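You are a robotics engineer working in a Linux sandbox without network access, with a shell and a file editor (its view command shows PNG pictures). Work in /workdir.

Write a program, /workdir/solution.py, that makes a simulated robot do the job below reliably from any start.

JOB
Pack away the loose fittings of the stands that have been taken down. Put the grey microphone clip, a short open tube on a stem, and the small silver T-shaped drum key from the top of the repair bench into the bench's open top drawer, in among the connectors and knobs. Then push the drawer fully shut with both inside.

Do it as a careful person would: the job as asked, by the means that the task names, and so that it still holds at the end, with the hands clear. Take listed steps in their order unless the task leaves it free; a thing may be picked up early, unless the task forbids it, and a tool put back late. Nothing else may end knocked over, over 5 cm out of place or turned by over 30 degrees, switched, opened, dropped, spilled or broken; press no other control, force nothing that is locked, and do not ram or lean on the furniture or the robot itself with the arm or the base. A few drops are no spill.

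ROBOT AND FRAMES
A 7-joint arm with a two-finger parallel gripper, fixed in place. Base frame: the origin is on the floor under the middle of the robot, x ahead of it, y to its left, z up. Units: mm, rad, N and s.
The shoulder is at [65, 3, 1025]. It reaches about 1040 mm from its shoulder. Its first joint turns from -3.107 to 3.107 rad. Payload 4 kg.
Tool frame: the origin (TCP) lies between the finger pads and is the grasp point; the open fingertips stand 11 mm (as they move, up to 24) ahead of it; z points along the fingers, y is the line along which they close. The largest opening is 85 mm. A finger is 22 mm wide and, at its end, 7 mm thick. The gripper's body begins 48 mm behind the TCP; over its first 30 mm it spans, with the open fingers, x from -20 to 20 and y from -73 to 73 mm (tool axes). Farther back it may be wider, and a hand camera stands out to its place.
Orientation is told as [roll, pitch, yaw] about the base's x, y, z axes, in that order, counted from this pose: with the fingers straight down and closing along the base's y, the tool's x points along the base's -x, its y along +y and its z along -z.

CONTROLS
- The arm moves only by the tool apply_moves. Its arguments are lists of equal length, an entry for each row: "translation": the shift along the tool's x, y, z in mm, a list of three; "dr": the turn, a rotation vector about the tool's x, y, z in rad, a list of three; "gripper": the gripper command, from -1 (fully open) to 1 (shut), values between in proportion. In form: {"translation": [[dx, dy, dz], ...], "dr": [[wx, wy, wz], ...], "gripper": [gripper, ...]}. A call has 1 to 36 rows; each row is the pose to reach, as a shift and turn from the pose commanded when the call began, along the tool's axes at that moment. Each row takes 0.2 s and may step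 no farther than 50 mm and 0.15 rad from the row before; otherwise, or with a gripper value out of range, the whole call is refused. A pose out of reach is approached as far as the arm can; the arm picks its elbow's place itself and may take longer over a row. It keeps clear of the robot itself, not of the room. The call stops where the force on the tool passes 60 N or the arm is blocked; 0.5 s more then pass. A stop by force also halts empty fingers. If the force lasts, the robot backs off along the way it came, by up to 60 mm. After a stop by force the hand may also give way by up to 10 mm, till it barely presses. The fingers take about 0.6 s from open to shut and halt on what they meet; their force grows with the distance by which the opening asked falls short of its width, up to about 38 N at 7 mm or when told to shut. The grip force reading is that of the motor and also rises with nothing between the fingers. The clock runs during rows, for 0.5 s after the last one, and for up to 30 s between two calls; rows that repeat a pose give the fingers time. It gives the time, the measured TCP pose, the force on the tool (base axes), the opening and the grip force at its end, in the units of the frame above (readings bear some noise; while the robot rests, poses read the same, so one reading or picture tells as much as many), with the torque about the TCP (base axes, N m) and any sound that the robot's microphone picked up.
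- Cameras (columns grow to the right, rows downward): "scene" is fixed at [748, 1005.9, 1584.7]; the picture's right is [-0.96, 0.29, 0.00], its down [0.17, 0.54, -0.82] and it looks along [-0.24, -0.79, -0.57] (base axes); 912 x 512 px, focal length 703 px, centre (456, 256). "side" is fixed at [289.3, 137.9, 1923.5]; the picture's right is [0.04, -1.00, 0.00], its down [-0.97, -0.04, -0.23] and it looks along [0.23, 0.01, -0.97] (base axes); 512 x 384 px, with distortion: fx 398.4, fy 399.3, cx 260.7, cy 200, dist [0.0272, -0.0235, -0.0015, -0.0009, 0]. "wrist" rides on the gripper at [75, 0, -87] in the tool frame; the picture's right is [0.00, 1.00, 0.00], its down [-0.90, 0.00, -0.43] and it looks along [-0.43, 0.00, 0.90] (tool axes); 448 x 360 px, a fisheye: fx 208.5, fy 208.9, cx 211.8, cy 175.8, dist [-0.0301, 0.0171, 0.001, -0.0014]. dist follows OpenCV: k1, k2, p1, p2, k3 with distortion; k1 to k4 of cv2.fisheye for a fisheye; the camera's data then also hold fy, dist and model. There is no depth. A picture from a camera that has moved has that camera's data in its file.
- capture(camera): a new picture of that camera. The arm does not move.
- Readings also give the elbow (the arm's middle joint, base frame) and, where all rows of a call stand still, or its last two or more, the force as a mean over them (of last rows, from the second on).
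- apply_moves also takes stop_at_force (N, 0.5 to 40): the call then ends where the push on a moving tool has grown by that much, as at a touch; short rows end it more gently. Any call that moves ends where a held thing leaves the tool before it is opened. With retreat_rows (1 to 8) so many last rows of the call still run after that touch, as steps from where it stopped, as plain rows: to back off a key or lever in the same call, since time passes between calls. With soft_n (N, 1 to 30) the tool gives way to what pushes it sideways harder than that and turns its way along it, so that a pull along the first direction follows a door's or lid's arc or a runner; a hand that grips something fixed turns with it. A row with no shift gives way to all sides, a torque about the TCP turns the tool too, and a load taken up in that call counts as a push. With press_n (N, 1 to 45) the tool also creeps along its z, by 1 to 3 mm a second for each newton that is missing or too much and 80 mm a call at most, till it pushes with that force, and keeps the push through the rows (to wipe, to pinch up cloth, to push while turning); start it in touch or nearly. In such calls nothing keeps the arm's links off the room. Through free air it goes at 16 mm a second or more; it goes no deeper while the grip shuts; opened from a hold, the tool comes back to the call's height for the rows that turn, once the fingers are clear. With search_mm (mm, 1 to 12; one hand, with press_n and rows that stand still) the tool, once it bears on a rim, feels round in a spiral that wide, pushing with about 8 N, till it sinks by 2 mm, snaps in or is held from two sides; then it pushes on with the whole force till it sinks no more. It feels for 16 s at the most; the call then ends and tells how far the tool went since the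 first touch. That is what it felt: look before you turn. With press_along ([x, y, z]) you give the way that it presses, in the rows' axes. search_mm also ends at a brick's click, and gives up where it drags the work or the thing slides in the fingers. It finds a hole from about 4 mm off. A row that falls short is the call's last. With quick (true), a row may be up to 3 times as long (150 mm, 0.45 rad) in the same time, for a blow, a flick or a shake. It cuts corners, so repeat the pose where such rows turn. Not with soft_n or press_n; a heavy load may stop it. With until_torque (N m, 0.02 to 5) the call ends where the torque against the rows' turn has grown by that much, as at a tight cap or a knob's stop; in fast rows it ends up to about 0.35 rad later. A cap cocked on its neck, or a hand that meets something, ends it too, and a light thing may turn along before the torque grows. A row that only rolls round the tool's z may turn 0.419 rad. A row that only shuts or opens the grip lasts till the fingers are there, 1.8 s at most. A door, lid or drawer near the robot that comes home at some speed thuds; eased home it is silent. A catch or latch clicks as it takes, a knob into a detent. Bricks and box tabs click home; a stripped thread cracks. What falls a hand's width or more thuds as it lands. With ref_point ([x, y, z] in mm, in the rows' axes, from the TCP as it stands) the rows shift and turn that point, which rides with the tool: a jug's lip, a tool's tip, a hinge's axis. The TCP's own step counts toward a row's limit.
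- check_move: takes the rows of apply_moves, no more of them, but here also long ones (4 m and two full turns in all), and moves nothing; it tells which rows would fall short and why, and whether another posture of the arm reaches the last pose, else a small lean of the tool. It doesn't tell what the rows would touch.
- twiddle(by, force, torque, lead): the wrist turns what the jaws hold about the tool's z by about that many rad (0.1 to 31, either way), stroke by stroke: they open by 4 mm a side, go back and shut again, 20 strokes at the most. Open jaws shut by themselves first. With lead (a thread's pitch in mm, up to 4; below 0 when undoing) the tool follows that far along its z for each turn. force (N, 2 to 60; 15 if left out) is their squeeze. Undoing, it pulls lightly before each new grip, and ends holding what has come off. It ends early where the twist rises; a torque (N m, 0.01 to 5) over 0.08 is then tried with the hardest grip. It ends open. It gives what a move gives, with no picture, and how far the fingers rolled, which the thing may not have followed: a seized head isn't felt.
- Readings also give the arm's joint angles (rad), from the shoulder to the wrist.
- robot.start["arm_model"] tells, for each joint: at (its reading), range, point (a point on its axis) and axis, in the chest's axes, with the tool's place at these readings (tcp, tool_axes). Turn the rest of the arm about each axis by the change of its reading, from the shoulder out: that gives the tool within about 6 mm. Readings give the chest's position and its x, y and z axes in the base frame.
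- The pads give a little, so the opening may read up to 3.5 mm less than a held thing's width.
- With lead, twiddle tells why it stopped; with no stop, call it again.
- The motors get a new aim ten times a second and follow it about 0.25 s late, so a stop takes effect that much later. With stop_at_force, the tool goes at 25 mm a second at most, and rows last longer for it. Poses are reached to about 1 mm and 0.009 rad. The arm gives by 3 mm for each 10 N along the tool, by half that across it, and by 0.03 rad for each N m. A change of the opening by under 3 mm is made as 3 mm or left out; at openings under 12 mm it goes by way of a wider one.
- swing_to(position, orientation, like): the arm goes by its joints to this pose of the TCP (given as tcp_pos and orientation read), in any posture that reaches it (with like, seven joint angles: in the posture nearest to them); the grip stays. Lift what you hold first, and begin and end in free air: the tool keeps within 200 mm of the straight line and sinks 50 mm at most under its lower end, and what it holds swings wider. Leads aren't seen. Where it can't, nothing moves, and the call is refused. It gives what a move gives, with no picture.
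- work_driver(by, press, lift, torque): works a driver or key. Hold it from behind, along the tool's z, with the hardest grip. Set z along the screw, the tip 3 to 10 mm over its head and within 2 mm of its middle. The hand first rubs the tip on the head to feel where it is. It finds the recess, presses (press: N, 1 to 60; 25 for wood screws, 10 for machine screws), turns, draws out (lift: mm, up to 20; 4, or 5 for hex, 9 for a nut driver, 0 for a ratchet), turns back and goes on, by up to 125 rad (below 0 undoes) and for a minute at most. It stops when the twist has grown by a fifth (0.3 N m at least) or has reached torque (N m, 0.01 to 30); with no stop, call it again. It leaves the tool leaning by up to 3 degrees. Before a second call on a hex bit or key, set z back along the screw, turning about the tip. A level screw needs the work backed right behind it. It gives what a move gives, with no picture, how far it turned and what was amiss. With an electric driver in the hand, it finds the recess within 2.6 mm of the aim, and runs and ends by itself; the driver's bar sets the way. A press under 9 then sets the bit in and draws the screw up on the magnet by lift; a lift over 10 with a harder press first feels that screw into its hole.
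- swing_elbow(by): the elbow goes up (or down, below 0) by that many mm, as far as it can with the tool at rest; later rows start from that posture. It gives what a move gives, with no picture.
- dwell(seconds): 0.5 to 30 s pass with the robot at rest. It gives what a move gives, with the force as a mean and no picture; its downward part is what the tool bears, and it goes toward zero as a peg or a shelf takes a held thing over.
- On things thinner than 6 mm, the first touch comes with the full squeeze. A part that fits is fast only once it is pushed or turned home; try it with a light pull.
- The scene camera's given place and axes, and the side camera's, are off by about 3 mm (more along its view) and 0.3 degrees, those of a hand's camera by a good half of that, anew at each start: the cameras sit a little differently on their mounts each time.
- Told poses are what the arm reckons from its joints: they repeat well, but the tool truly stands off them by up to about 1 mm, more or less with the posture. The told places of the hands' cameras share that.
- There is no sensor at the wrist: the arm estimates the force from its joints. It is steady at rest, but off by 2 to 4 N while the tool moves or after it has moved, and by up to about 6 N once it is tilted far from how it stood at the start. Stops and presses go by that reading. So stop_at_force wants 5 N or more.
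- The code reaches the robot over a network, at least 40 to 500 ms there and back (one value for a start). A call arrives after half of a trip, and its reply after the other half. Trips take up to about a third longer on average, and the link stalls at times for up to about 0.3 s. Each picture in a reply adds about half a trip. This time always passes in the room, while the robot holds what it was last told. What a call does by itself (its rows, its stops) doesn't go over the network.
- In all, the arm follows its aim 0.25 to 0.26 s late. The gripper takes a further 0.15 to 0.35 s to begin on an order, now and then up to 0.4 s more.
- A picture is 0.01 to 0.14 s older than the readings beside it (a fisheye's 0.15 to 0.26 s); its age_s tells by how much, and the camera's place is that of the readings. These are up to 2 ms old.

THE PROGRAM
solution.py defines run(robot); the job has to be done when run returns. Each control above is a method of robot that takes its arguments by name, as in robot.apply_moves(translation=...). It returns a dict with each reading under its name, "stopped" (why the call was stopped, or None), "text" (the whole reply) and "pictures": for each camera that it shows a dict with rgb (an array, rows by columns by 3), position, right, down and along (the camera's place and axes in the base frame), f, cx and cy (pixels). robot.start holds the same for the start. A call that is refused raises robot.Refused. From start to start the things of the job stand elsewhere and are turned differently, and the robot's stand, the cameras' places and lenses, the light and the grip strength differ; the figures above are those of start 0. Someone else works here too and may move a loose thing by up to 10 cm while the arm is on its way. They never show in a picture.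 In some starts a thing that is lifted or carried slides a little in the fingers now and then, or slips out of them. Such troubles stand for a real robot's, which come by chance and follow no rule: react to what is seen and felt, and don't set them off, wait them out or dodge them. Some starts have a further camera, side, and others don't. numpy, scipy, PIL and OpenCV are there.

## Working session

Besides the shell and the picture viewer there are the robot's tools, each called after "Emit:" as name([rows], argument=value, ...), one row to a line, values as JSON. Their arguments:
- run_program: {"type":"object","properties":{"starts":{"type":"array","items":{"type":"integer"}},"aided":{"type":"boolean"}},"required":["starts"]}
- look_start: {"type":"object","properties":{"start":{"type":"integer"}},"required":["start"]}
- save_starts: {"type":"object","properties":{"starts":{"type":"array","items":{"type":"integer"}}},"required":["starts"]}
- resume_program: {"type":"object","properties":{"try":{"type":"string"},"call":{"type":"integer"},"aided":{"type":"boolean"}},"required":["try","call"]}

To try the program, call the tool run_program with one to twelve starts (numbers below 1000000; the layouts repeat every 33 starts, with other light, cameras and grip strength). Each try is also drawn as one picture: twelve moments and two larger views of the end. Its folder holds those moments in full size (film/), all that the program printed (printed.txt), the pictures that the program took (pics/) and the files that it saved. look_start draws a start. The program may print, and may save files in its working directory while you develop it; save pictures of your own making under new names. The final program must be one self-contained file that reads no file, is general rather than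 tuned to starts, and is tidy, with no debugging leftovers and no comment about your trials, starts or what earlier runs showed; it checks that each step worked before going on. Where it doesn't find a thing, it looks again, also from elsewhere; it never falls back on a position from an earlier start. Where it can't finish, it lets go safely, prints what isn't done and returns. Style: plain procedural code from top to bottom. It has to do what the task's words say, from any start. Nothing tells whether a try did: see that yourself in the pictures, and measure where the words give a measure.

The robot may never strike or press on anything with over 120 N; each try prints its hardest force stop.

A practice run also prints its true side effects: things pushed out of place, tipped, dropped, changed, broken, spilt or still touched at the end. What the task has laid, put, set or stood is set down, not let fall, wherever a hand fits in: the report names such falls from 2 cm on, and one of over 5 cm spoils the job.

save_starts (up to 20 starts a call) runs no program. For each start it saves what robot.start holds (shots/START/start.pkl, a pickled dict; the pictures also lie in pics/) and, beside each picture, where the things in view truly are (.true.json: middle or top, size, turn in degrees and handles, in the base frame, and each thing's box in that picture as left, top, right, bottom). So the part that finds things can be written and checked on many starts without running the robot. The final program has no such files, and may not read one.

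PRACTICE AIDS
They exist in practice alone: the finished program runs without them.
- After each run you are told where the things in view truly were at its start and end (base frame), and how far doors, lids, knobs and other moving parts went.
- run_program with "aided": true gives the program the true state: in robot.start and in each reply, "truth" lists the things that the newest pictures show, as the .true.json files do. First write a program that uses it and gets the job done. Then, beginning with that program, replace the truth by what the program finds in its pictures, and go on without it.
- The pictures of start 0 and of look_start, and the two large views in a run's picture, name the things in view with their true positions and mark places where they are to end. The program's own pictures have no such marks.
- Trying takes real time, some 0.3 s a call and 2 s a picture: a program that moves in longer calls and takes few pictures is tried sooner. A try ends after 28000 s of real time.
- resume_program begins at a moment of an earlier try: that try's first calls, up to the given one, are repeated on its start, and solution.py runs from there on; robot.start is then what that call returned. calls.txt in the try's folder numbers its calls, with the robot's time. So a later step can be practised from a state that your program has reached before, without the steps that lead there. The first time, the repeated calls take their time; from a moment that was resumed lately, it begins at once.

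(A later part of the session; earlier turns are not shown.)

Emit:
run_program(starts=[3302,3305,3307,3308,3309,3312,3313,3314,3316,3317,3318,3319], aided=true)

```text
start 3302: the program ran to its end; ended at 185 s after 74 calls; force stops 0; side effects: none; picture: runs/011_start3302/film.png
truly, at the start (base frame, mm): microphone clip middle [601.0, 37.0, 931.0], turned 78.0 degrees; top bench drawer top [600.0, 280.0, 724.0], turned -90.0 degrees; drum key middle [602.0, 356.0, 905.0], turned -87.0 degrees; top bench drawer middle [533.0, 280.0, 758.0], slid to 250.0 (shut 0.0, open 400.0); spare knob middle [400.0, 150.0, 732.0], turned -113.0 degrees; spare knob middle [400.0, 185.0, 732.0], turned 35.0 degrees; ceramic fuse middle [685.0, 234.0, 903.0], turned -79.0 degrees; spare knob middle [400.0, 115.0, 732.0], turned 125.0 degrees; spare knob middle [400.0, 220.0, 732.0], turned 102.0 degrees; ceramic fuse middle [696.0, 202.0, 903.0], turned -89.0 degrees; spare knob middle [445.0, 150.0, 732.0], turned -28.0 degrees; spare knob middle [445.0, 185.0, 732.0], turned 179.0 degrees
truly, at the end (base frame, mm): microphone clip middle [717.0, 167.0, 755.0], turned 45.0 degrees; drum key middle [702.0, 248.0, 729.0], turned 0.0 degrees; top bench drawer middle [783.0, 280.0, 758.0], slid to -0.0 (shut 0.0, open 400.0); ceramic fuse middle [686.0, 289.0, 903.0], turned 90.0 degrees; ceramic fuse middle [685.0, 234.0, 903.0], turned -79.0 degrees; ceramic fuse middle [695.0, 255.0, 903.0], turned 76.0 degrees; ceramic fuse middle [696.0, 202.0, 903.0], turned -89.0 degrees; fuse checker power button middle [708.0, 400.0, 927.0], slid to -0.0 (shut 0.0, open 2.0); fuse checker middle [740.0, 380.0, 914.0], turned -90.0 degrees; pliers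 middle [632.0, 500.0, 908.0], turned -100.0 degrees; cable connector middle [666.0, 278.0, 733.0], turned 6.0 degrees; spare knob middle [650.0, 220.0, 733.0], turned 102.0 degrees; cable connector middle [666.0, 318.0, 733.0], turned 6.0 degrees; bench rag middle [769.0, 119.0, 902.0], its own corners [[723.0, 67.0, 901.0], [727.0, 65.0, 902.0], [728.0, 68.0, 903.0], [724.0, 69.0, 905.0]], 27% lying open; spare knob middle [650.0, 185.0, 733.0], turned 35.0 degrees; cable connector middle [666.0, 358.0, 733.0], turned 7.0 degrees
truly, parts that move: top bench drawer slides from 0 (shut) to 400 (open) mm: 250 at the start, -0 to 250 on the way, -0 at the end; fuse checker power button slides from 0 (shut) to 2 (open) mm: -0 at the start, -0 to -0 on the way, -0 at the end
Done: the clip and the key are in the drawer, and it is shut.

start 3305: the program ran to its end; ended at 208 s after 89 calls; force stops 0; side effects: none; picture: runs/011_start3305/film.png
truly, at the start (base frame, mm): microphone clip middle [708.0, 159.0, 931.0], turned 45.0 degrees; top bench drawer top [650.0, 280.0, 724.0], turned -90.0 degrees; drum key middle [821.0, 262.0, 905.0], turned -159.0 degrees; top bench drawer middle [583.0, 280.0, 758.0], slid to 250.0 (shut 0.0, open 400.0)
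truly, at the end (base frame, mm): microphone clip middle [768.0, 135.0, 755.0], turned 0.0 degrees; drum key middle [769.0, 236.0, 729.0], turned 89.0 degrees; top bench drawer middle [833.0, 280.0, 758.0], slid to -0.0 (shut 0.0, open 400.0); ceramic fuse middle [736.0, 289.0, 903.0], turned 90.0 degrees; ceramic fuse middle [735.0, 234.0, 903.0], turned -79.0 degrees; ceramic fuse middle [745.0, 255.0, 903.0], turned 76.0 degrees; ceramic fuse middle [746.0, 202.0, 903.0], turned -89.0 degrees; fuse checker power button middle [758.0, 400.0, 927.0], slid to -0.0 (shut 0.0, open 2.0); fuse checker middle [790.0, 380.0, 914.0], turned -90.0 degrees; pliers middle [682.0, 500.0, 908.0], turned -100.0 degrees; cable connector middle [716.0, 278.0, 733.0], turned 6.0 degrees; spare knob middle [700.0, 220.0, 733.0], turned 102.0 degrees; cable connector middle [716.0, 318.0, 733.0], turned 6.0 degrees; bench rag middle [819.0, 119.0, 902.0], its own corners [[773.0, 67.0, 901.0], [777.0, 65.0, 902.0], [778.0, 68.0, 903.0], [774.0, 69.0, 905.0]], 27% lying open; spare knob middle [700.0, 185.0, 733.0], turned 35.0 degrees; cable connector middle [716.0, 358.0, 733.0], turned 7.0 degrees
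truly, parts that move: top bench drawer slides from 0 (shut) to 400 (open) mm: 250 at the start, -0 to 250 on the way, -0 at the end; fuse checker power button slides from 0 (shut) to 2 (open) mm: -0 at the start, -0 to -0 on the way, -0 at the end; label printer print button slides from 0 (shut) to 2 (open) mm: -0 at the start, -0 to -0 on the way, -0 at the end; label printer power button slides from 0 (shut) to 2 (open) mm: -0 at the start, -0 to -0 on the way, -0 at the end; label printer lid turns from 0 (shut) to 100 (open) degrees: -0 at the start, -0 to -0 on the way, -0 at the end; valve tester power switch turns from 0 (shut) to 24 (open) degrees: -0 at the start, -0 to -0 on the way, -0 at the end
Done: the clip and the key are in the drawer, and it is shut.

start 3307: the program ran to its end; ended at 218 s after 90 calls; force stops 0; side effects: none; picture: runs/011_start3307/film.png
truly, at the start (base frame, mm): microphone clip middle [759.0, 277.0, 931.0], turned 93.0 degrees; top bench drawer top [600.0, 330.0, 724.0], turned -90.0 degrees; drum key middle [631.0, 330.0, 905.0], turned -170.0 degrees; top bench drawer middle [533.0, 330.0, 758.0], slid to 250.0 (shut 0.0, open 400.0); ceramic fuse middle [685.0, 284.0, 903.0], turned -79.0 degrees; ceramic fuse middle [696.0, 252.0, 903.0], turned -89.0 degrees; ceramic fuse middle [695.0, 305.0, 903.0], turned 76.0 degrees; ceramic fuse middle [686.0, 339.0, 903.0], turned 90.0 degrees; bench rag middle [769.0, 169.0, 902.0], its own corners [[723.0, 117.0, 901.0], [727.0, 115.0, 902.0], [728.0, 118.0, 903.0], [724.0, 119.0, 905.0]], 27% lying open
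truly, at the end (base frame, mm): microphone clip middle [720.0, 185.0, 755.0], turned 0.0 degrees; drum key middle [727.0, 300.0, 729.0], turned -165.0 degrees; top bench drawer middle [783.0, 330.0, 758.0], slid to -0.0 (shut 0.0, open 400.0); ceramic fuse middle [686.0, 339.0, 903.0], turned 90.0 degrees; ceramic fuse middle [685.0, 284.0, 903.0], turned -79.0 degrees; ceramic fuse middle [695.0, 305.0, 903.0], turned 76.0 degrees; ceramic fuse middle [696.0, 252.0, 903.0], turned -89.0 degrees; fuse checker power button middle [708.0, 450.0, 927.0], slid to -0.0 (shut 0.0, open 2.0); fuse checker middle [740.0, 430.0, 914.0], turned -90.0 degrees; pliers middle [632.0, 550.0, 908.0], turned -100.0 degrees; cable connector middle [666.0, 328.0, 733.0], turned 6.0 degrees; spare knob middle [650.0, 270.0, 733.0], turned 102.0 degrees; cable connector middle [666.0, 368.0, 733.0], turned 6.0 degrees; bench rag middle [769.0, 169.0, 902.0], its own corners [[723.0, 117.0, 901.0], [727.0, 115.0, 902.0], [728.0, 118.0, 903.0], [724.0, 119.0, 905.0]], 27% lying open; spare knob middle [650.0, 235.0, 733.0], turned 35.0 degrees; cable connector middle [666.0, 408.0, 733.0], turned 7.0 degrees
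truly, parts that move: top bench drawer slides from 0 (shut) to 400 (open) mm: 250 at the start, -0 to 250 on the way, -0 at the end; fuse checker power button slides from 0 (shut) to 2 (open) mm: -0 at the start, -0 to -0 on the way, -0 at the end; label printer power button slides from 0 (shut) to 2 (open) mm: -0 at the start, -0 to -0 on the way, -0 at the end; label printer print button slides from 0 (shut) to 2 (open) mm: -0 at the start, -0 to -0 on the way, -0 at the end; label printer lid turns from 0 (shut) to 100 (open) degrees: -0 at the start, -0 to -0 on the way, -0 at the end; valve tester power switch turns from 0 (shut) to 24 (open) degrees: -0 at the start, -0 to -0 on the way, -0 at the end
Done: the clip and the key are in the drawer, and it is shut.

start 3308: the program ran to its end; ended at 188 s after 75 calls; force stops 0; side effects: none; picture: runs/011_start3308/film.png
truly, at the start (base frame, mm): microphone clip middle [802.0, 217.0, 931.0], turned -113.0 degrees; top bench drawer top [600.0, 280.0, 724.0], turned -90.0 degrees; drum key middle [602.0, 110.0, 905.0], turned -15.0 degrees; top bench drawer middle [533.0, 280.0, 758.0], slid to 250.0 (shut 0.0, open 400.0); ceramic fuse middle [686.0, 289.0, 903.0], turned 90.0 degrees; ceramic fuse middle [685.0, 234.0, 903.0], turned -79.0 degrees; ceramic fuse middle [695.0, 255.0, 903.0], turned 76.0 degrees; cable connector middle [416.0, 278.0, 733.0], turned 6.0 degrees; cable connector middle [416.0, 318.0, 733.0], turned 6.0 degrees; pliers middle [632.0, 500.0, 908.0], turned -100.0 degrees; cable connector middle [416.0, 358.0, 733.0], turned 7.0 degrees; spare knob middle [400.0, 220.0, 732.0], turned 102.0 degrees; ceramic fuse middle [696.0, 202.0, 903.0],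 turned -89.0 degrees; fuse checker power button middle [708.0, 400.0, 927.0], slid to -0.0 (shut 0.0, open 2.0); spare knob middle [445.0, 220.0, 732.0], turned -159.0 degrees; spare knob middle [400.0, 185.0, 732.0], turned 35.0 degrees
truly, at the end (base frame, mm): microphone clip middle [716.0, 168.0, 755.0], turned -179.0 degrees; drum key middle [718.0, 235.0, 729.0], turned 90.0 degrees; top bench drawer middle [783.0, 280.0, 758.0], slid to -0.0 (shut 0.0, open 400.0); ceramic fuse middle [686.0, 289.0, 903.0], turned 90.0 degrees; ceramic fuse middle [685.0, 234.0, 903.0], turned -79.0 degrees; ceramic fuse middle [695.0, 255.0, 903.0], turned 76.0 degrees; ceramic fuse middle [696.0, 202.0, 903.0], turned -89.0 degrees; fuse checker power button middle [708.0, 400.0, 927.0], slid to -0.0 (shut 0.0, open 2.0); fuse checker middle [740.0, 380.0, 914.0], turned -90.0 degrees; pliers middle [632.0, 500.0, 908.0], turned -100.0 degrees; cable connector middle [666.0, 278.0, 733.0], turned 6.0 degrees; spare knob middle [650.0, 220.0, 733.0], turned 102.0 degrees; cable connector middle [666.0, 318.0, 733.0], turned 6.0 degrees; bench rag middle [769.0, 119.0, 902.0], its own corners [[723.0, 67.0, 901.0], [727.0, 65.0, 902.0], [728.0, 68.0, 903.0], [724.0, 69.0, 905.0]], 27% lying open; cable connector middle [666.0, 358.0, 733.0], turned 7.0 degrees; spare knob middle [650.0, 185.0, 733.0], turned 35.0 degrees
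truly, parts that move: top bench drawer slides from 0 (shut) to 400 (open) mm: 250 at the start, -0 to 250 on the way, -0 at the end; fuse checker power button slides from 0 (shut) to 2 (open) mm: -0 at the start, -0 to -0 on the way, -0 at the end; label printer power button slides from 0 (shut) to 2 (open) mm: -0 at the start, -0 to -0 on the way, -0 at the end; label printer print button slides from 0 (shut) to 2 (open) mm: -0 at the start, -0 to -0 on the way, -0 at the end; label printer lid turns from 0 (shut) to 100 (open) degrees: -0 at the start, -0 to -0 on the way, -0 at the end; valve tester power switch turns from 0 (shut) to 24 (open) degrees: -0 at the start, -0 to -0 on the way, -0 at the end
Done: the clip and the key are in the drawer, and it is shut.

start 3309: the program ran to its end; ended at 197 s after 75 calls; force stops 0; side effects: none; picture: runs/011_start3309/film.png
truly, at the start (base frame, mm): microphone clip middle [659.0, 40.0, 931.0], turned 54.0 degrees; top bench drawer top [650.0, 280.0, 724.0], turned -90.0 degrees; drum key middle [699.0, 120.0, 905.0], turned 42.0 degrees; top bench drawer middle [583.0, 280.0, 758.0], slid to 250.0 (shut 0.0, open 400.0); ceramic fuse middle [746.0, 202.0, 903.0], turned -89.0 degrees; ceramic fuse middle [735.0, 234.0, 903.0], turned -79.0 degrees; spare knob middle [450.0, 115.0, 732.0], turned 125.0 degrees; spare knob middle [495.0, 115.0, 732.0], turned -175.0 degrees; spare knob middle [450.0, 150.0, 732.0], turned -113.0 degrees; spare knob middle [495.0, 150.0, 732.0], turned -28.0 degrees; spare knob middle [540.0, 115.0, 732.0], turned 97.0 degrees; spare knob middle [450.0, 185.0, 732.0], turned 35.0 degrees; ceramic fuse middle [745.0, 255.0, 903.0], turned 76.0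 degrees; spare knob middle [495.0, 185.0, 732.0], turned 179.0 degrees; spare knob middle [540.0, 150.0, 732.0], turned 179.0 degrees; spare knob middle [540.0, 185.0, 732.0], turned 1.0 degrees
truly, at the end (base frame, mm): microphone clip middle [769.0, 170.0, 755.0], turned 0.0 degrees; drum key middle [746.0, 245.0, 729.0], turned 15.0 degrees; top bench drawer middle [833.0, 280.0, 758.0], slid to -0.0 (shut 0.0, open 400.0); ceramic fuse middle [736.0, 289.0, 903.0], turned 90.0 degrees; ceramic fuse middle [735.0, 234.0, 903.0], turned -79.0 degrees; ceramic fuse middle [745.0, 255.0, 903.0], turned 76.0 degrees; ceramic fuse middle [746.0, 202.0, 903.0], turned -89.0 degrees; fuse checker power button middle [758.0, 400.0, 927.0], slid to -0.0 (shut 0.0, open 2.0); fuse checker middle [790.0, 380.0, 914.0], turned -90.0 degrees; pliers middle [682.0, 500.0, 908.0], turned -100.0 degrees; cable connector middle [716.0, 278.0, 733.0], turned 6.0 degrees; spare knob middle [700.0, 220.0, 733.0], turned 102.0 degrees; cable connector middle [716.0, 318.0, 733.0], turned 6.0 degrees; bench rag middle [819.0, 119.0, 902.0], its own corners [[773.0, 67.0, 901.0], [777.0, 65.0, 902.0], [778.0, 68.0, 903.0], [774.0, 69.0, 905.0]], 27% lying open; spare knob middle [700.0, 185.0, 733.0], turned 35.0 degrees; cable connector middle [716.0, 358.0, 733.0], turned 7.0 degrees
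truly, parts that move: top bench drawer slides from 0 (shut) to 400 (open) mm: 250 at the start, -0 to 250 on the way, -0 at the end; fuse checker power button slides from 0 (shut) to 2 (open) mm: -0 at the start, -0 to -0 on the way, -0 at the end; label printer print button slides from 0 (shut) to 2 (open) mm: -0 at the start, -0 to -0 on the way, -0 at the end
Done: the clip and the key are in the drawer, and it is shut.

start 3312: the program ran to its end; ended at 182 s after 75 calls; force stops 0; side effects: none; picture: runs/011_start3312/film.png
truly, at the start (base frame, mm): microphone clip middle [667.0, 335.0, 931.0], turned -74.0 degrees; top bench drawer top [650.0, 280.0, 724.0], turned -90.0 degrees; drum key middle [805.0, 271.0, 905.0], turned -6.0 degrees; top bench drawer middle [583.0, 280.0, 758.0], slid to 250.0 (shut 0.0, open 400.0)
truly, at the end (base frame, mm): microphone clip middle [768.0, 133.0, 755.0], turned 180.0 degrees; drum key middle [803.0, 247.0, 729.0], turned -30.0 degrees; top bench drawer middle [833.0, 280.0, 758.0], slid to -0.0 (shut 0.0, open 400.0); ceramic fuse middle [736.0, 289.0, 903.0], turned 90.0 degrees; ceramic fuse middle [735.0, 234.0, 903.0], turned -79.0 degrees; ceramic fuse middle [745.0, 255.0, 903.0], turned 76.0 degrees; ceramic fuse middle [746.0, 202.0, 903.0], turned -89.0 degrees; fuse checker power button middle [758.0, 400.0, 927.0], slid to -0.0 (shut 0.0, open 2.0); fuse checker middle [790.0, 380.0, 914.0], turned -90.0 degrees; pliers middle [682.0, 500.0, 908.0], turned -100.0 degrees; cable connector middle [716.0, 278.0, 733.0], turned 6.0 degrees; spare knob middle [700.0, 220.0, 733.0], turned 102.0 degrees; cable connector middle [716.0, 318.0, 733.0], turned 6.0 degrees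; bench rag middle [819.0, 119.0, 902.0], its own corners [[773.0, 67.0, 901.0], [777.0, 65.0, 902.0], [778.0, 68.0, 903.0], [774.0, 69.0, 905.0]], 27% lying open; spare knob middle [700.0, 185.0, 733.0], turned 35.0 degrees; cable connector middle [716.0, 358.0, 733.0], turned 7.0 degrees
truly, parts that move: top bench drawer slides from 0 (shut) to 400 (open) mm: 250 at the start, -0 to 250 on the way, -0 at the end; fuse checker power button slides from 0 (shut) to 2 (open) mm: -0 at the start, -0 to -0 on the way, -0 at the end; label printer power button slides from 0 (shut) to 2 (open) mm: -0 at the start, -0 to -0 on the way, -0 at the end; label printer print button slides from 0 (shut) to 2 (open) mm: -0 at the start, -0 to -0 on the way, -0 at the end; label printer lid turns from 0 (shut) to 100 (open) degrees: -0 at the start, -0 to -0 on the way, -0 at the end
Done: the clip and the key are in the drawer, and it is shut.

start 3313: the program ran to its end; ended at 163 s after 58 calls; force stops 0; side effects: none; picture: runs/011_start3313/film.png
truly, at the start (base frame, mm): microphone clip middle [692.0, 142.0, 931.0], turned -24.0 degrees; top bench drawer top [600.0, 330.0, 724.0], turned -90.0 degrees; drum key middle [595.0, 264.0, 905.0], turned 127.0 degrees; top bench drawer middle [533.0, 330.0, 758.0], slid to 250.0 (shut 0.0, open 400.0)
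truly, at the end (base frame, mm): microphone clip middle [452.0, 390.0, 755.0], turned 0.0 degrees; top bench drawer top [600.0, 330.0, 724.0], turned -90.0 degrees; drum key middle [595.0, 264.0, 905.0], turned 127.0 degrees; top bench drawer middle [534.0, 330.0, 758.0], slid to 250.0 (shut 0.0, open 400.0); fuse checker power button middle [708.0, 450.0, 927.0], slid to -0.0 (shut 0.0, open 2.0); fuse checker middle [740.0, 430.0, 914.0], turned -90.0 degrees; ceramic fuse middle [686.0, 339.0, 903.0], turned 90.0 degrees; pliers middle [632.0, 550.0, 908.0], turned -100.0 degrees; ceramic fuse middle [695.0, 305.0, 903.0], turned 76.0 degrees; ceramic fuse middle [685.0, 284.0, 903.0], turned -79.0 degrees; ceramic fuse middle [696.0, 252.0, 903.0], turned -89.0 degrees; reject tray middle [770.0, 610.0, 912.0], turned -90.0 degrees; cable connector middle [576.0, 453.0, 733.0], turned -4.0 degrees; cable connector middle [576.0, 407.0, 733.0], turned 1.0 degrees; cable connector middle [576.0, 487.0, 733.0], turned 4.0 degrees; cable connector middle [576.0, 372.0, 733.0], turned -5.0 degrees
truly, parts that move: top bench drawer slides from 0 (shut) to 400 (open) mm: 250 at the start, 250 to 250 on the way, 250 at the end; fuse checker power button slides from 0 (shut) to 2 (open) mm: -0 at the start, -0 to -0 on the way, -0 at the end; label printer print button slides from 0 (shut) to 2 (open) mm: -0 at the start, -0 to -0 on the way, -0 at the end; label printer power button slides from 0 (shut) to 2 (open) mm: -0 at the start, -0 to -0 on the way, -0 at the end
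Not done: the microphone clip isn't known to be in the drawer, and the drawer is still open.

start 3314: the program ran to its end; ended at 176 s after 59 calls; force stops 0; side effects: none; picture: runs/011_start3314/film.png
truly, at the start (base frame, mm): microphone clip middle [682.0, -5.0, 931.0], turned -112.0 degrees; top bench drawer top [650.0, 230.0, 724.0], turned -90.0 degrees; drum key middle [825.0, 219.0, 905.0], turned -74.0 degrees; top bench drawer middle [583.0, 230.0, 758.0], slid to 250.0 (shut 0.0, open 400.0); spare knob middle [450.0, 65.0, 732.0], turned 125.0 degrees; spare knob middle [495.0, 65.0, 732.0], turned -175.0 degrees; spare knob middle [450.0, 100.0, 732.0], turned -113.0 degrees; spare knob middle [540.0, 65.0, 732.0], turned 97.0 degrees; spare knob middle [495.0, 100.0, 732.0], turned -28.0 degrees
truly, at the end (base frame, mm): microphone clip middle [503.0, 289.0, 755.0], turned 179.0 degrees; top bench drawer top [650.0, 230.0, 724.0], turned -90.0 degrees; drum key middle [825.0, 219.0, 905.0], turned -74.0 degrees; top bench drawer middle [584.0, 230.0, 758.0], slid to 250.0 (shut 0.0, open 400.0); fuse checker power button middle [758.0, 350.0, 927.0], slid to -0.0 (shut 0.0, open 2.0); fuse checker middle [790.0, 330.0, 914.0], turned -90.0 degrees; ceramic fuse middle [736.0, 239.0, 903.0], turned 90.0 degrees; pliers middle [682.0, 450.0, 908.0], turned -100.0 degrees; ceramic fuse middle [745.0, 205.0, 903.0], turned 76.0 degrees; ceramic fuse middle [735.0, 184.0, 903.0], turned -79.0 degrees; ceramic fuse middle [746.0, 152.0, 903.0], turned -89.0 degrees; reject tray middle [820.0, 510.0, 912.0], turned -90.0 degrees; label printer power button middle [980.0, 190.0, 973.0], slid to -0.0 (shut 0.0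, open 2.0); valve tester power switch middle [1014.0, 415.0, 1013.0], turned to -0.0 degrees (shut 0.0, open 24.0); bench rag middle [819.0, 69.0, 902.0], its own corners [[773.0, 17.0, 901.0], [777.0, 15.0, 902.0], [778.0, 18.0, 903.0], [774.0, 19.0, 905.0]], 27% lying open; cable connector middle [626.0, 353.0, 733.0], turned -4.0 degrees
truly, parts that move: top bench drawer slides from 0 (shut) to 400 (open) mm: 250 at the start, 250 to 250 on the way, 250 at the end; fuse checker power button slides from 0 (shut) to 2 (open) mm: -0 at the start, -0 to -0 on the way, -0 at the end; label printer print button slides from 0 (shut) to 2 (open) mm: -0 at the start, -0 to -0 on the way, -0 at the end; label printer power button slides from 0 (shut) to 2 (open) mm: -0 at the start, -0 to -0 on the way, -0 at the end; valve tester power switch turns from 0 (shut) to 24 (open) degrees: -0 at the start, -0 to -0 on the way, -0 at the end
Not done: the microphone clip isn't known to be in the drawer, and the drawer is still open.

start 3316: the program ran to its end; ended at 199 s after 75 calls; force stops 0; side effects: none; picture: runs/011_start3316/film.png
truly, at the start (base frame, mm): microphone clip middle [669.0, 66.0, 931.0], turned 16.0 degrees; top bench drawer top [650.0, 280.0, 724.0], turned -90.0 degrees; drum key middle [863.0, 239.0, 905.0], turned -137.0 degrees; top bench drawer middle [583.0, 280.0, 758.0], slid to 250.0 (shut 0.0, open 400.0)
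truly, at the end (base frame, mm): microphone clip middle [769.0, 169.0, 755.0], turned 0.0 degrees; drum key middle [772.0, 236.0, 729.0], turned 91.0 degrees; top bench drawer middle [833.0, 280.0, 758.0], slid to -0.0 (shut 0.0, open 400.0); ceramic fuse middle [736.0, 289.0, 903.0], turned 90.0 degrees; ceramic fuse middle [735.0, 234.0, 903.0], turned -79.0 degrees; ceramic fuse middle [745.0, 255.0, 903.0], turned 76.0 degrees; ceramic fuse middle [746.0, 202.0, 903.0], turned -89.0 degrees; fuse checker power button middle [758.0, 400.0, 927.0], slid to -0.0 (shut 0.0, open 2.0); fuse checker middle [790.0, 380.0, 914.0], turned -90.0 degrees; pliers middle [682.0, 500.0, 908.0], turned -100.0 degrees; cable connector middle [716.0, 278.0, 733.0], turned 6.0 degrees; spare knob middle [700.0, 220.0, 733.0], turned 102.0 degrees; cable connector middle [716.0, 318.0, 733.0], turned 6.0 degrees; bench rag middle [819.0, 119.0, 902.0], its own corners [[773.0, 67.0, 901.0], [777.0, 65.0, 902.0], [778.0, 68.0, 903.0], [774.0, 69.0, 905.0]], 27% lying open; spare knob middle [700.0, 185.0, 733.0], turned 35.0 degrees; cable connector middle [716.0, 358.0, 733.0], turned 7.0 degrees
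truly, parts that move: top bench drawer slides from 0 (shut) to 400 (open) mm: 250 at the start, -0 to 250 on the way, -0 at the end; fuse checker power button slides from 0 (shut) to 2 (open) mm: -0 at the start, -0 to -0 on the way, -0 at the end; label printer print button slides from 0 (shut) to 2 (open) mm: -0 at the start, -0 to -0 on the way, -0 at the end; label printer power button slides from 0 (shut) to 2 (open) mm: -0 at the start, -0 to -0 on the way, -0 at the end; label printer lid turns from 0 (shut) to 100 (open) degrees: -0 at the start, -0 to -0 on the way, -0 at the end; valve tester power switch turns from 0 (shut) to 24 (open) degrees: -0 at the start, -0 to -0 on the way, -0 at the end
Done: the clip and the key are in the drawer, and it is shut.

start 3317: the program ran to its end; ended at 177 s after 75 calls; force stops 0; side effects: none; picture: runs/011_start3317/film.png
truly, at the start (base frame, mm): microphone clip middle [732.0, 131.0, 931.0], turned -106.0 degrees; top bench drawer top [650.0, 330.0, 724.0], turned -90.0 degrees; drum key middle [643.0, 311.0, 905.0], turned -16.0 degrees; top bench drawer middle [583.0, 330.0, 758.0], slid to 250.0 (shut 0.0, open 400.0)
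truly, at the end (base frame, mm): microphone clip middle [768.0, 219.0, 755.0], turned 180.0 degrees; drum key middle [750.0, 298.0, 729.0], turned -1.0 degrees; top bench drawer middle [833.0, 330.0, 758.0], slid to -0.0 (shut 0.0, open 400.0); ceramic fuse middle [736.0, 339.0, 903.0], turned 90.0 degrees; ceramic fuse middle [735.0, 284.0, 903.0], turned -79.0 degrees; ceramic fuse middle [745.0, 305.0, 903.0], turned 76.0 degrees; ceramic fuse middle [746.0, 252.0, 903.0], turned -89.0 degrees; fuse checker power button middle [758.0, 450.0, 927.0], slid to -0.0 (shut 0.0, open 2.0); fuse checker middle [790.0, 430.0, 914.0], turned -90.0 degrees; pliers middle [682.0, 550.0, 908.0], turned -100.0 degrees; cable connector middle [716.0, 328.0, 733.0], turned 6.0 degrees; spare knob middle [700.0, 270.0, 733.0], turned 102.0 degrees; cable connector middle [716.0, 368.0, 733.0], turned 6.0 degrees; bench rag middle [819.0, 169.0, 902.0], its own corners [[773.0, 117.0, 901.0], [777.0, 115.0, 902.0], [778.0, 118.0, 903.0], [774.0, 119.0, 905.0]], 27% lying open; spare knob middle [700.0, 235.0, 733.0], turned 35.0 degrees; cable connector middle [716.0, 408.0, 733.0], turned 7.0 degrees
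truly, parts that move: top bench drawer slides from 0 (shut) to 400 (open) mm: 250 at the start, -0 to 250 on the way, -0 at the end; fuse checker power button slides from 0 (shut) to 2 (open) mm: -0 at the start, -0 to -0 on the way, -0 at the end; label printer print button slides from 0 (shut) to 2 (open) mm: -0 at the start, -0 to -0 on the way, -0 at the end; label printer power button slides from 0 (shut) to 2 (open) mm: -0 at the start, -0 to -0 on the way, -0 at the end
Done: the clip and the key are in the drawer, and it is shut.

start 3318: the program ran to its end; ended at 201 s after 89 calls; force stops 0; side effects: none; picture: runs/011_start3318/film.png
truly, at the start (base frame, mm): microphone clip middle [588.0, 323.0, 931.0], turned 161.0 degrees; top bench drawer top [600.0, 230.0, 724.0], turned -90.0 degrees; drum key middle [767.0, 195.0, 905.0], turned 8.0 degrees; top bench drawer middle [533.0, 230.0, 758.0], slid to 250.0 (shut 0.0, open 400.0); spare knob middle [445.0, 65.0, 732.0], turned -175.0 degrees; spare knob middle [400.0, 65.0, 732.0], turned 125.0 degrees
truly, at the end (base frame, mm): microphone clip middle [716.0, 119.0, 755.0], turned 135.0 degrees; drum key middle [711.0, 201.0, 729.0], turned -30.0 degrees; top bench drawer middle [783.0, 230.0, 758.0], slid to -0.0 (shut 0.0, open 400.0); ceramic fuse middle [686.0, 239.0, 903.0], turned 90.0 degrees; ceramic fuse middle [685.0, 184.0, 903.0], turned -79.0 degrees; ceramic fuse middle [695.0, 205.0, 903.0], turned 76.0 degrees; ceramic fuse middle [696.0, 152.0, 903.0], turned -89.0 degrees; fuse checker power button middle [708.0, 350.0, 927.0], slid to -0.0 (shut 0.0, open 2.0); fuse checker middle [740.0, 330.0, 914.0], turned -90.0 degrees; pliers middle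 [632.0, 450.0, 908.0], turned -100.0 degrees; cable connector middle [666.0, 228.0, 733.0], turned 6.0 degrees; spare knob middle [650.0, 170.0, 733.0], turned 102.0 degrees; cable connector middle [666.0, 268.0, 733.0], turned 6.0 degrees; bench rag middle [769.0, 69.0, 902.0], its own corners [[723.0, 17.0, 901.0], [727.0, 15.0, 902.0], [728.0, 18.0, 903.0], [724.0, 19.0, 905.0]], 27% lying open; spare knob middle [650.0, 135.0, 733.0], turned 35.0 degrees; cable connector middle [666.0, 308.0, 733.0], turned 7.0 degrees
truly, parts that move: top bench drawer slides from 0 (shut) to 400 (open) mm: 250 at the start, -0 to 250 on the way, -0 at the end; fuse checker power button slides from 0 (shut) to 2 (open) mm: -0 at the start, -0 to -0 on the way, -0 at the end; label printer power button slides from 0 (shut) to 2 (open) mm: -0 at the start, -0 to -0 on the way, -0 at the end; label printer print button slides from 0 (shut) to 2 (open) mm: -0 at the start, -0 to -0 on the way, -0 at the end; label printer lid turns from 0 (shut) to 100 (open) degrees: -0 at the start, -0 to -0 on the way, -0 at the end; valve tester power switch turns from 0 (shut) to 24 (open) degrees: -0 at the start, -0 to -0 on the way, -0 at the end
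Done: the clip and the key are in the drawer, and it is shut.

start 3319: the program ran to its end; ended at 225 s after 104 calls; force stops 0; side effects: bench fuse was pushed out of place; picture: runs/011_start3319/film.png
truly, at the start (base frame, mm): microphone clip middle [661.0, 248.0, 931.0], turned 122.0 degrees; top bench drawer top [650.0, 280.0, 724.0], turned -90.0 degrees; drum key middle [814.0, 231.0, 905.0], turned -144.0 degrees; top bench drawer middle [583.0, 280.0, 758.0], slid to 250.0 (shut 0.0, open 400.0); spare knob middle [450.0, 115.0, 732.0], turned 125.0 degrees; spare knob middle [450.0, 150.0, 732.0], turned -113.0 degrees
truly, at the end (base frame, mm): microphone clip middle [724.0, 169.0, 755.0], turned 90.0 degrees; drum key middle [788.0, 249.0, 729.0], turned 179.0 degrees; top bench drawer middle [833.0, 280.0, 758.0], slid to -0.0 (shut 0.0, open 400.0); ceramic fuse middle [718.0, 266.0, 903.0], turned -167.0 degrees; ceramic fuse middle [736.0, 289.0, 903.0], turned 90.0 degrees; ceramic fuse middle [746.0, 256.0, 903.0], turned 70.0 degrees; ceramic fuse middle [746.0, 202.0, 903.0], turned -89.0 degrees; fuse checker power button middle [758.0, 400.0, 927.0], slid to -0.0 (shut 0.0, open 2.0); fuse checker middle [790.0, 380.0, 914.0], turned -90.0 degrees; pliers middle [682.0, 500.0, 908.0], turned -100.0 degrees; cable connector middle [716.0, 278.0, 733.0], turned 6.0 degrees; spare knob middle [700.0, 220.0, 733.0], turned 102.0 degrees; cable connector middle [716.0, 318.0, 733.0], turned 6.0 degrees; bench rag middle [819.0, 119.0, 902.0], its own corners [[773.0, 67.0, 901.0], [777.0, 65.0, 902.0], [778.0, 68.0, 903.0], [774.0, 69.0, 905.0]], 27% lying open; cable connector middle [716.0, 358.0, 733.0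], turned 7.0 degrees; spare knob middle [700.0, 185.0, 733.0], turned 35.0 degrees
truly, parts that move: top bench drawer slides from 0 (shut) to 400 (open) mm: 250 at the start, -0 to 250 on the way, -0 at the end; fuse checker power button slides from 0 (shut) to 2 (open) mm: -0 at the start, -0 to -0 on the way, -0 at the end; label printer power button slides from 0 (shut) to 2 (open) mm: -0 at the start, -0 to -0 on the way, -0 at the end; label printer print button slides from 0 (shut) to 2 (open) mm: -0 at the start, -0 to -0 on the way, -0 at the end; label printer lid turns from 0 (shut) to 100 (open) degrees: -0 at the start, -0 to -0 on the way, -0 at the end; valve tester power switch turns from 0 (shut) to 24 (open) degrees: -0 at the start, -0 to -0 on the way, -0 at the end
Done: the clip and the key are in the drawer, and it is shut.
```

```bash
cd /workdir; cat runs/011_start3319/out.txt | cut -c1-230 | sed -n '14,200p' | grep -v '^    #.*F.*w [0-9.]* $' ; echo; cat runs/011_start3313/out.txt | cut -c1-230 | sed -n '14,60p'
```

```text
  fit_bench -> {origin [620. 278.  0.], yaw 0.00, face -238, score 76.09} (7.8s)
 study_drawer -> True (8.3s)
   search drum key -> {rest key lying, at [194.5 -48. 900. ], yaw 3.74, score 0.50} (1.2s)
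   choose_place -> {width 42, opening 58, score 8.21, goal {rest key lying, at [-100. -47. 724.], yaw 1.57}, room 4.00} (0.3s)
  room_to_keep microphone clip -> [{distance arr, top 2000, margin 15}] (1.9s)
    pic 4 [('clip', '[ 41. -30. 931.]', 122, 0), (' key', '[194. -47. 905.]', -144, 0)]
   search microphone clip -> {rest clip standing, at [ 42. -30.5 900. ], yaw 2.15, score 0.59} (4.7s)
  find_on_bench microphone clip -> [{rest clip standing, at [ 42. -30.5 900. ], yaw 2.15, score 0.59}, view] (4.8s)
   choose_place -> {width 32, opening 56, score 13.31, goal {rest clip standing, at [-146. -109. 724.], yaw 1.57}, room 6.71} (0.1s)
    pic 5 [('clip', '[ 41. -30. 931.]', 122, 0), (' key', '[194. -47. 905.]', -144, 0)]
   search microphone clip -> {rest clip standing, at [ 41. -32. 900.], yaw 2.11, score 0.59} (0.2s)
  take_aim microphone clip -> {width 32, opening 56, score 13.31, goal {rest clip standing, at [-146. -109. 724.], yaw 1.57}, room 6.71, thing {rest clip standing, at [ 41. -32. 900.], yaw 2.11, score 0.59}} (0.6s)
  pick_up -> True (0.0s)
    pic 6 [('clip', '[ 40. -31. 972.]', 121, 0), (' key', '[194. -47. 905.]', -144, 0)]
    pic 7 [('clip', '[-146. -108. 785.]', 90, 1), (' key', '[194. -47. 905.]', -144, 0)]
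    #32 t95 [-145.7 -108.8 779.9] [0 0] F [-1.0, 2.2, 1.3] w 32.5 stopped in row 7: the force on the tool changed by as much as was asked; the commanded pose now lies on the row's line, as far along as the tool got stopped in row 
   lower -> 5.37 (0.0s)
  put_in_drawer -> True (0.1s)
  let_go -> None (0.0s)
    pic 8 [('clip', '[-146. -109. 755.]', 90, 0), (' key', '[194. -47. 905.]', -144, 0)]
   search microphone clip -> {rest clip standing, at [-144.5 -110.  724. ], yaw 1.57, score 0.47} (0.3s)
  find_in_drawer microphone clip -> {rest clip standing, at [-144.5 -110.  724. ], yaw 1.57, score 0.47} (0.3s)
 pack microphone clip -> True (7.7s)
  room_to_keep drum key -> [] (0.0s)
    pic 9 [('clip', '[-146. -109. 755.]', 90, 0), (' key', '[194. -47. 905.]', -144, 0)]
   search drum key -> {rest key lying, at [194.5 -48.5 900. ], yaw 3.74, score 0.48} (1.7s)
  find_on_bench drum key -> [{rest key lying, at [194.5 -48.5 900. ], yaw 3.74, score 0.48}, view] (1.7s)
   choose_place -> {width 42, opening 52, score 7.46, goal {rest key lying, at [-100. -47. 724.], yaw 1.57}, room 4.00} (0.5s)
    pic 10 [('clip', '[-146. -109. 755.]', 90, 0), (' key', '[194. -47. 905.]', -144, 0)]
   search drum key -> {rest key lying, at [195. -48.5 900. ], yaw 3.77, score 0.60} (0.1s)
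  take_aim drum key -> {width 42, opening 52, score 7.46, goal {rest key lying, at [-100. -47. 724.], yaw 1.57}, room 4.00, thing {rest key lying, at [195. -48.5 900. ], yaw 3.77, score 0.60}} (1.0s)
  pick_up -> False (0.0s)
  let_go -> None (0.0s)
    pic 11 [('clip', '[-146. -109. 755.]', 90, 0), (' key', '[280. -57. 905.]', -152, 7)]
   search drum key -> {rest key lying, at [279.5 -59.5 900. ], yaw 3.60, score 0.34} (1.2s)
  find_on_bench drum key -> [{rest key lying, at [279.5 -59.5 900. ], yaw 3.60, score 0.34}, view] (1.2s)
   choose_place -> {width 42, opening 66, score 5.99, goal {rest key lying, at [-100. -45. 724.], yaw 1.57}, room 2.86} (0.4s)
    pic 12 [('clip', '[-146. -109. 755.]', 90, 0), (' key', '[280. -57. 905.]', -152, 7)]
   search drum key -> {rest key lying, at [282. -59.5 900. ], yaw 3.61, score 0.52} (0.1s)
  take_aim drum key -> {width 42, opening 66, score 5.99, goal {rest key lying, at [-100. -45. 724.], yaw 1.57}, room 2.86, thing {rest key lying, at [282. -59.5 900. ], yaw 3.61, score 0.52}} (1.0s)
  pick_up -> True (0.0s)
    pic 13 [('clip', '[-146. -109. 755.]', 90, 0), (' key', '[279. -58. 938.]', -151, 28)]
    #66 t149 [ 70.9 -45.3 966.4] [-35  31] F [-0.5, 0.3, 1.1] w 0.0 stopped in row 10: the held thing left the tool; the commanded pose is now the measured one stopped in row 10: the held thing left the tool; the commanded pose is
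  put_in_drawer -> False (0.0s)
  let_go -> None (0.0s)
    pic 14 [('clip', '[-146. -109. 755.]', 90, 0), (' key', '[106. -49. 905.]', 180, 7)]
   search drum key -> {rest key lying, at [107.5 -50.5 900. ], yaw 3.14, score 0.57} (1.1s)
  find_on_bench drum key -> [{rest key lying, at [107.5 -50.5 900. ], yaw 3.14, score 0.57}, view] (1.2s)
   choose_place -> {width 46, opening 70, score 8.95, goal {rest key lying, at [-82. -31. 724.], yaw 3.14}, room 4.00} (0.4s)
    pic 15 [('clip', '[-146. -109. 755.]', 90, 0), (' key', '[106. -49. 905.]', 180, 7)]
   search drum key -> {rest key lying, at [107.5 -51. 900. ], yaw 3.14, score 0.55} (0.1s)
  take_aim drum key -> {width 46, opening 70, score 8.95, goal {rest key lying, at [-82. -31. 724.], yaw 3.14}, room 4.00, thing {rest key lying, at [107.5 -51. 900. ], yaw 3.14, score 0.55}} (0.9s)
  pick_up -> True (0.0s)
    pic 16 [('clip', '[-146. -109. 755.]', 90, 0), (' key', '[107. -49. 947.]', 180, 6)]
    pic 17 [('clip', '[-146. -109. 755.]', 90, 0), (' key', '[-82. -29. 764.]', 180, 7)]
   lower -> -0.58 (0.0s)
  put_in_drawer -> True (0.0s)
  let_go -> None (0.0s)
    pic 18 [('clip', '[-146. -109. 755.]', 90, 0), (' key', '[-82. -29. 729.]', 179, 7)]
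   search drum key -> {rest key lying, at [-81. -31. 724.], yaw 3.14, score 0.55} (0.1s)
  find_in_drawer drum key -> {rest key lying, at [-81. -31. 724.], yaw 3.14, score 0.55} (0.1s)
 pack drum key -> True (7.4s)
    pic 19 [('clip', '[-146. -109. 755.]', 90, 0), (' key', '[-82. -29. 729.]', 179, 7)]
    #100 t220 [-38.1  1.5 796.7] [ 0 25] F [-15.2, -1.0, 1.0] w 0.0  heard: click
    pic 20 [('clip', '[ 104. -109. 755.]', 90, 0), (' key', '[168. -29. 729.]', 179, 7)]
  handle_place -> -23.00 (0.0s)
 shut_drawer -> True (0.2s)
work -> None (46.5s)
bench error [ 0. -2. 0.] 0.0 -238

  fit_bench -> {origin [570. 330.  0.], yaw 0.00, face -238, score 81.33} (10.2s)
 study_drawer -> True (10.8s)
   search drum key -> {rest key lying, at [ 27. -64. 900.], yaw 2.22, score 0.49} (1.9s)
   choose_place -> {width 42, opening 66, score 12.73, goal {rest key lying, at [-102. -43. 724.], yaw 1.57}, room 5.00} (0.3s)
  room_to_keep microphone clip -> [{distance arr, top 2000, margin 15}] (2.9s)
    #13 t61 [-120.9  -6.2 1010.2] [-90   0] F [-0.5, 0.5, -0.5] w 85.2 
    #14 t65 [ -2.1 -69.8 1089.4] [ 0 28] F [-1.0, -0.3, 0.7] w 85.2 
    pic 4 [('clip', '[ 122. -188. 931.]', -24, 0), (' key', '[ 25. -66. 905.]', 127, 0)]
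   search microphone clip -> {rest clip standing, at [ 122. -186.5 900. ], yaw 2.76, score 0.55} (5.2s)
  find_on_bench microphone clip -> [{rest clip standing, at [ 122. -186.5 900. ], yaw 2.76, score 0.55}, view] (5.3s)
   choose_place -> {width 32, opening 56, score 13.35, goal {rest clip standing, at [-118.  63. 724.], yaw 3.14}, room 5.39} (0.1s)
    #17 t77 [ 122.6 -186.6 1026.5] [-112    0] F [-0.6, 0.5, -0.1] w 85.2 
    pic 5 [('clip', '[ 122. -188. 931.]', -24, 0), (' key', '[ 25. -66. 905.]', 127, 0)]
   search microphone clip -> {rest clip standing, at [ 122.5 -186.  900. ], yaw 2.74, score 0.65} (0.3s)
  take_aim microphone clip -> {width 32, opening 56, score 13.35, goal {rest clip standing, at [-118.  63. 724.], yaw 3.14}, room 5.39, thing {rest clip standing, at [ 122.5 -186.  900. ], yaw 2.74, score 0.65}} (0.9s)
    #20 t81 [ 122.9 -185.6 980.1] [-113    0] F [-0.7, -1.5, 1.5] w 56.4 
    #21 t83 [ 122.2 -186.8 954.9] [-113    0] F [0.1, -0.5, 1.2] w 56.0 
    #22 t84 [ 122.6 -185.9 950.3] [-113    0] F [-1.8, -0.6, 1.5] w 56.0 
    #23 t86 [ 122.7 -186.  950.6] [-113    0] F [-1.7, -0.5, 1.5] w 32.0 
    #24 t88 [ 122.7 -186.1 992.3] [-113    0] F [0.4, -1.1, -0.6] w 32.0 
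  pick_up -> True (0.0s)
    pic 6 [('clip', '[ 122. -187. 972.]', -23, 0), (' key', '[ 25. -66. 905.]', 127, 0)]
    #27 t95 [-117.4  62.8 808.9] [-90   0] F [-1.3, -0.3, 0.9] w 32.0 
    pic 7 [('clip', '[-117.  61. 786.]', 0, 1), (' key', '[ 25. -66. 905.]', 127, 0)]
    #30 t98 [-118.6  63.3 782.1] [-90   0] F [-0.1, -1.5, 0.7] w 32.0 
    #31 t101 [-117.5  63.2 778.6] [-90   0] F [-0.4, -0.4, 2.1] w 32.0 stopped in row 8: the force on the tool changed by as much as was asked; the commanded pose now lies on the row's line, as far along as the tool got stopped in
   lower -> 4.07 (0.0s)
  put_in_drawer -> True (0.1s)
    #32 t103 [-118.4  62.5 778.5] [-90   0] F [0.1, -1.4, 0.3] w 38.8 
    #33 t105 [-117.9  62.8 818.6] [-90   0] F [0.1, 0.0, -0.1] w 38.8 
    #34 t108 [-118.8  63.1 1010.2] [-90   0] F [0.2, 0.5, 0.5] w 38.8 
  let_go -> None (0.0s)
    #35 t112 [-185.5  62.9 911.4] [ 0 20] F [-1.2, -0.4, 2.1] w 85.2 
    pic 8 [('clip', '[-118.  60. 755.]', 0, 0), (' key', '[ 25. -66. 905.]', 127, 0)]
   search microphone clip -> None (0.3s)
    #38 t116 [-185.3  63. 1010. ] [ 0 20] F [-0.2, -0.8, 0.6] w 85.2 
    #39 t120 [-130.4  29.8 919.8] [70 10] F [-1.0, -0.8, 0.2] w 85.2 
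    pic 9 [('clip', '[-118.  60. 755.]', 0, 0), (' key', '[ 25. -66. 905.]', 127, 0)]
   search microphone clip -> None (0.3s)
    #42 t124 [-130.2  30. 1010. ] [70 10] F [-0.9, -1.1, -0.6] w 85.2 
    #43 t129 [-141.3  89.9 920.6] [-50  10] F [-0.1, 0.7, 1.1] w 85.2 
    pic 10 [('clip', '[-118.  60. 755.]', 0, 0), (' key', '[ 25. -66. 905.]', 127, 0)]
   search microphone clip -> None (0.5s)
  find_in_drawer microphone clip -> None (1.2s)
    #46 t133 [-141.1  90. 1010.6] [-50  10] F [-0.9, -0.6, 0.4] w 85.2 
    #47 t136 [ -0.6 -69.7 1090.3] [ 0 28] F [-0.5, -0.2, 0.3] w 85.2 
    pic 11 [('clip', '[-118.  60. 755.]', 0, 0), (' key', '[ 25. -66. 905.]', 127, 0)]
```

```bash
cd /workdir; for r in runs/011_*; do echo $r $(grep -c 'take_aim' $r/out.txt) $(grep -c 'left the tool' $r/out.txt) $(grep 'bench error' $r/out.txt); grep -E '^ *search' $r/out.txt | sed -E 's/.*search (microphone )?(drum )?//; s/-> \{rest//; s/yaw [-0-9.]*, //; s/\([0-9.]*s\)//; s/\}//' | tr '\n' ';' | sed 's/  */ /g; s/clip clip/C/g; s/key key lying/K/g; s/, at//g; s/, score//g; s/standing//g'; echo; done
```

```text
runs/011_start3302 2 0 bench error [ 0. -4. 0.] 0.0 -238
K [ 33. 81.5 900. ] 0.49 ;C  [ 32. -239.5 900. ] 0.57 ;C  [ 31.5 -239. 900. ] 0.54 ;C  [-102.5 -109. 724. ] 0.57 ;K [ 33. 81.5 900. ] 0.51 ;K [ 32.5 80.5 900. ] 0.40 ;K [-119. -30. 724.] 0.42 ;
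runs/011_start3305 3 1 bench error [ 2. -4. 0.] 0.0 -240
K [201.5 -12.5 900. ] 0.54 ;C  [ 87. -116.5 900. ] 0.76 ;C  [ 87. -116.5 900. ] 0.75 ;C  [-103.5 -139.5 724. ] 0.52 ;K [201. -12.5 900. ] 0.55 ;K [200. -14. 900.] 0.44 ;K [220. -9.5 900. ] 0.52 ;K [219.5 -10.5 900. ] 0.51 ;K [-101.5 -41. 724. ] 0.57 ;
runs/011_start3307 3 0 bench error [-2. -4. 0.] 0.0 -238
K [ 64. 4. 900.] 0.58 ;C  [191.5 -50. 900. ] 0.69 ;C  [191.5 -50.5 900. ] 0.69 ;C  [259. 21. 900.] 0.63 ;C  [258.5 20. 900. ] 0.73 ;C  [ -99. -141.5 724. ] 0.56 ;K [ 64. 3.5 900. ] 0.57 ;K [ 64. 3.5 900. ] 0.41 ;K [-89. -27.5 724. ] 0.48 ;
runs/011_start3308 2 0 bench error [-2. 0. 0.] 0.0 -238
K [ 32.5 -170.5 900. ] 0.34 ;C  [234. -64.5 900. ] 0.65 ;C  [234. -64.5 900. ] 0.59 ;C  [-102. -113. 724.] 0.48 ;K [ 32.5 -170.5 900. ] 0.31 ;K [ 32. -170. 900.] 0.38 ;K [-100.5 -46.5 724. ] 0.46 ;
runs/011_start3309 2 0 bench error [-2. -4. 0.] 0.0 -238
K [ 80. -158. 900.] 0.53 ;C  [ 40. -237.5 900. ] 0.64 ;C  [ 41. -236.5 900. ] 0.79 ;C  [-100. -106.5 724. ] 0.53 ;K [ 80. -157.5 900. ] 0.52 ;K [ 80. -157.5 900. ] 0.45 ;K [-123. -32. 724.] 0.54 ;
runs/011_start3312 2 0 bench error [-2. -2. 0.] 0.0 -238
K [185.5 -8. 900. ] 0.43 ;C  [ 49. 56.5 900. ] 0.55 ;C  [ 49.5 56. 900. ] 0.65 ;C  [-100. -145.5 724. ] 0.57 ;K [185. -8.5 900. ] 0.39 ;K [185.5 -8. 900. ] 0.48 ;K [-65. -31. 724.] 0.56 ;
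runs/011_start3313 1 0 bench error [0. 0. 0.] 0.0 -238
K [ 27. -64. 900.] 0.49 ;C  [ 122. -186.5 900. ] 0.55 ;C  [ 122.5 -186. 900. ] 0.65 ;clip -> None ;clip -> None ;clip -> None ;clip -> None ;clip -> None ;clip -> None ;clip -> None ;
runs/011_start3314 1 0 bench error [-2. -4. 0.] 0.0 -238
K [207.5 -5.5 900. ] 0.43 ;C  [ 64. -232. 900.] 0.57 ;C  [ 65. -231.5 900. ] 0.72 ;clip -> None ;clip -> None ;clip -> None ;clip -> None ;clip -> None ;clip -> None ;clip -> None ;
runs/011_start3316 2 0 bench error [-2. -2. 0.] 0.0 -238
K [243.5 -37.5 900. ] 0.41 ;C  [ 50. -212. 900.] 0.57 ;C  [ 50.5 -211.5 900. ] 0.64 ;C  [-100. -108.5 724. ] 0.49 ;K [243. -37.5 900. ] 0.41 ;K [245.5 -39. 900. ] 0.44 ;K [-97.5 -43.5 724. ] 0.40 ;
runs/011_start3317 2 0 bench error [ 0. -4. 0.] 0.0 -240
K [ 21.5 -17. 900. ] 0.34 ;C  [ 111.5 -196.5 900. ] 0.51 ;C  [ 111.5 -196.5 900. ] 0.61 ;C  [-102. -108.5 724. ] 0.47 ;K [ 21.5 -17. 900. ] 0.31 ;K [ 23.5 -16. 900. ] 0.33 ;K [-121.5 -30. 724. ] 0.36 ;
runs/011_start3318 3 1 bench error [-2. -2. 0.] 0.0 -238
K [195.5 -32.5 900. ] 0.43 ;C  [ 19. 94.5 900. ] 0.56 ;C  [ 19. 95.5 900. ] 0.60 ;C  [-103.5 -109. 724. ] 0.54 ;K [195.5 -32.5 900. ] 0.44 ;K [196. -33.5 900. ] 0.36 ;K [174. -36. 900.] 0.48 ;K [174. -36.5 900. ] 0.35 ;K [-108. -26.5 724. ] 0.54 ;
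runs/011_start3319 4 1 bench error [ 0. -2. 0.] 0.0 -238
K [194.5 -48. 900. ] 0.50 ;C  [ 42. -30.5 900. ] 0.59 ;C  [ 41. -32. 900.] 0.59 ;C  [-144.5 -110. 724. ] 0.47 ;K [194.5 -48.5 900. ] 0.48 ;K [195. -48.5 900. ] 0.60 ;K [279.5 -59.5 900. ] 0.34 ;K [282. -59.5 900. ] 0.52 ;K [107.5 -50.5 900. ] 0.57 ;K [107.5 -51. 900. ] 0.55 ;K [-81. -31. 724.] 0.55 ;
```

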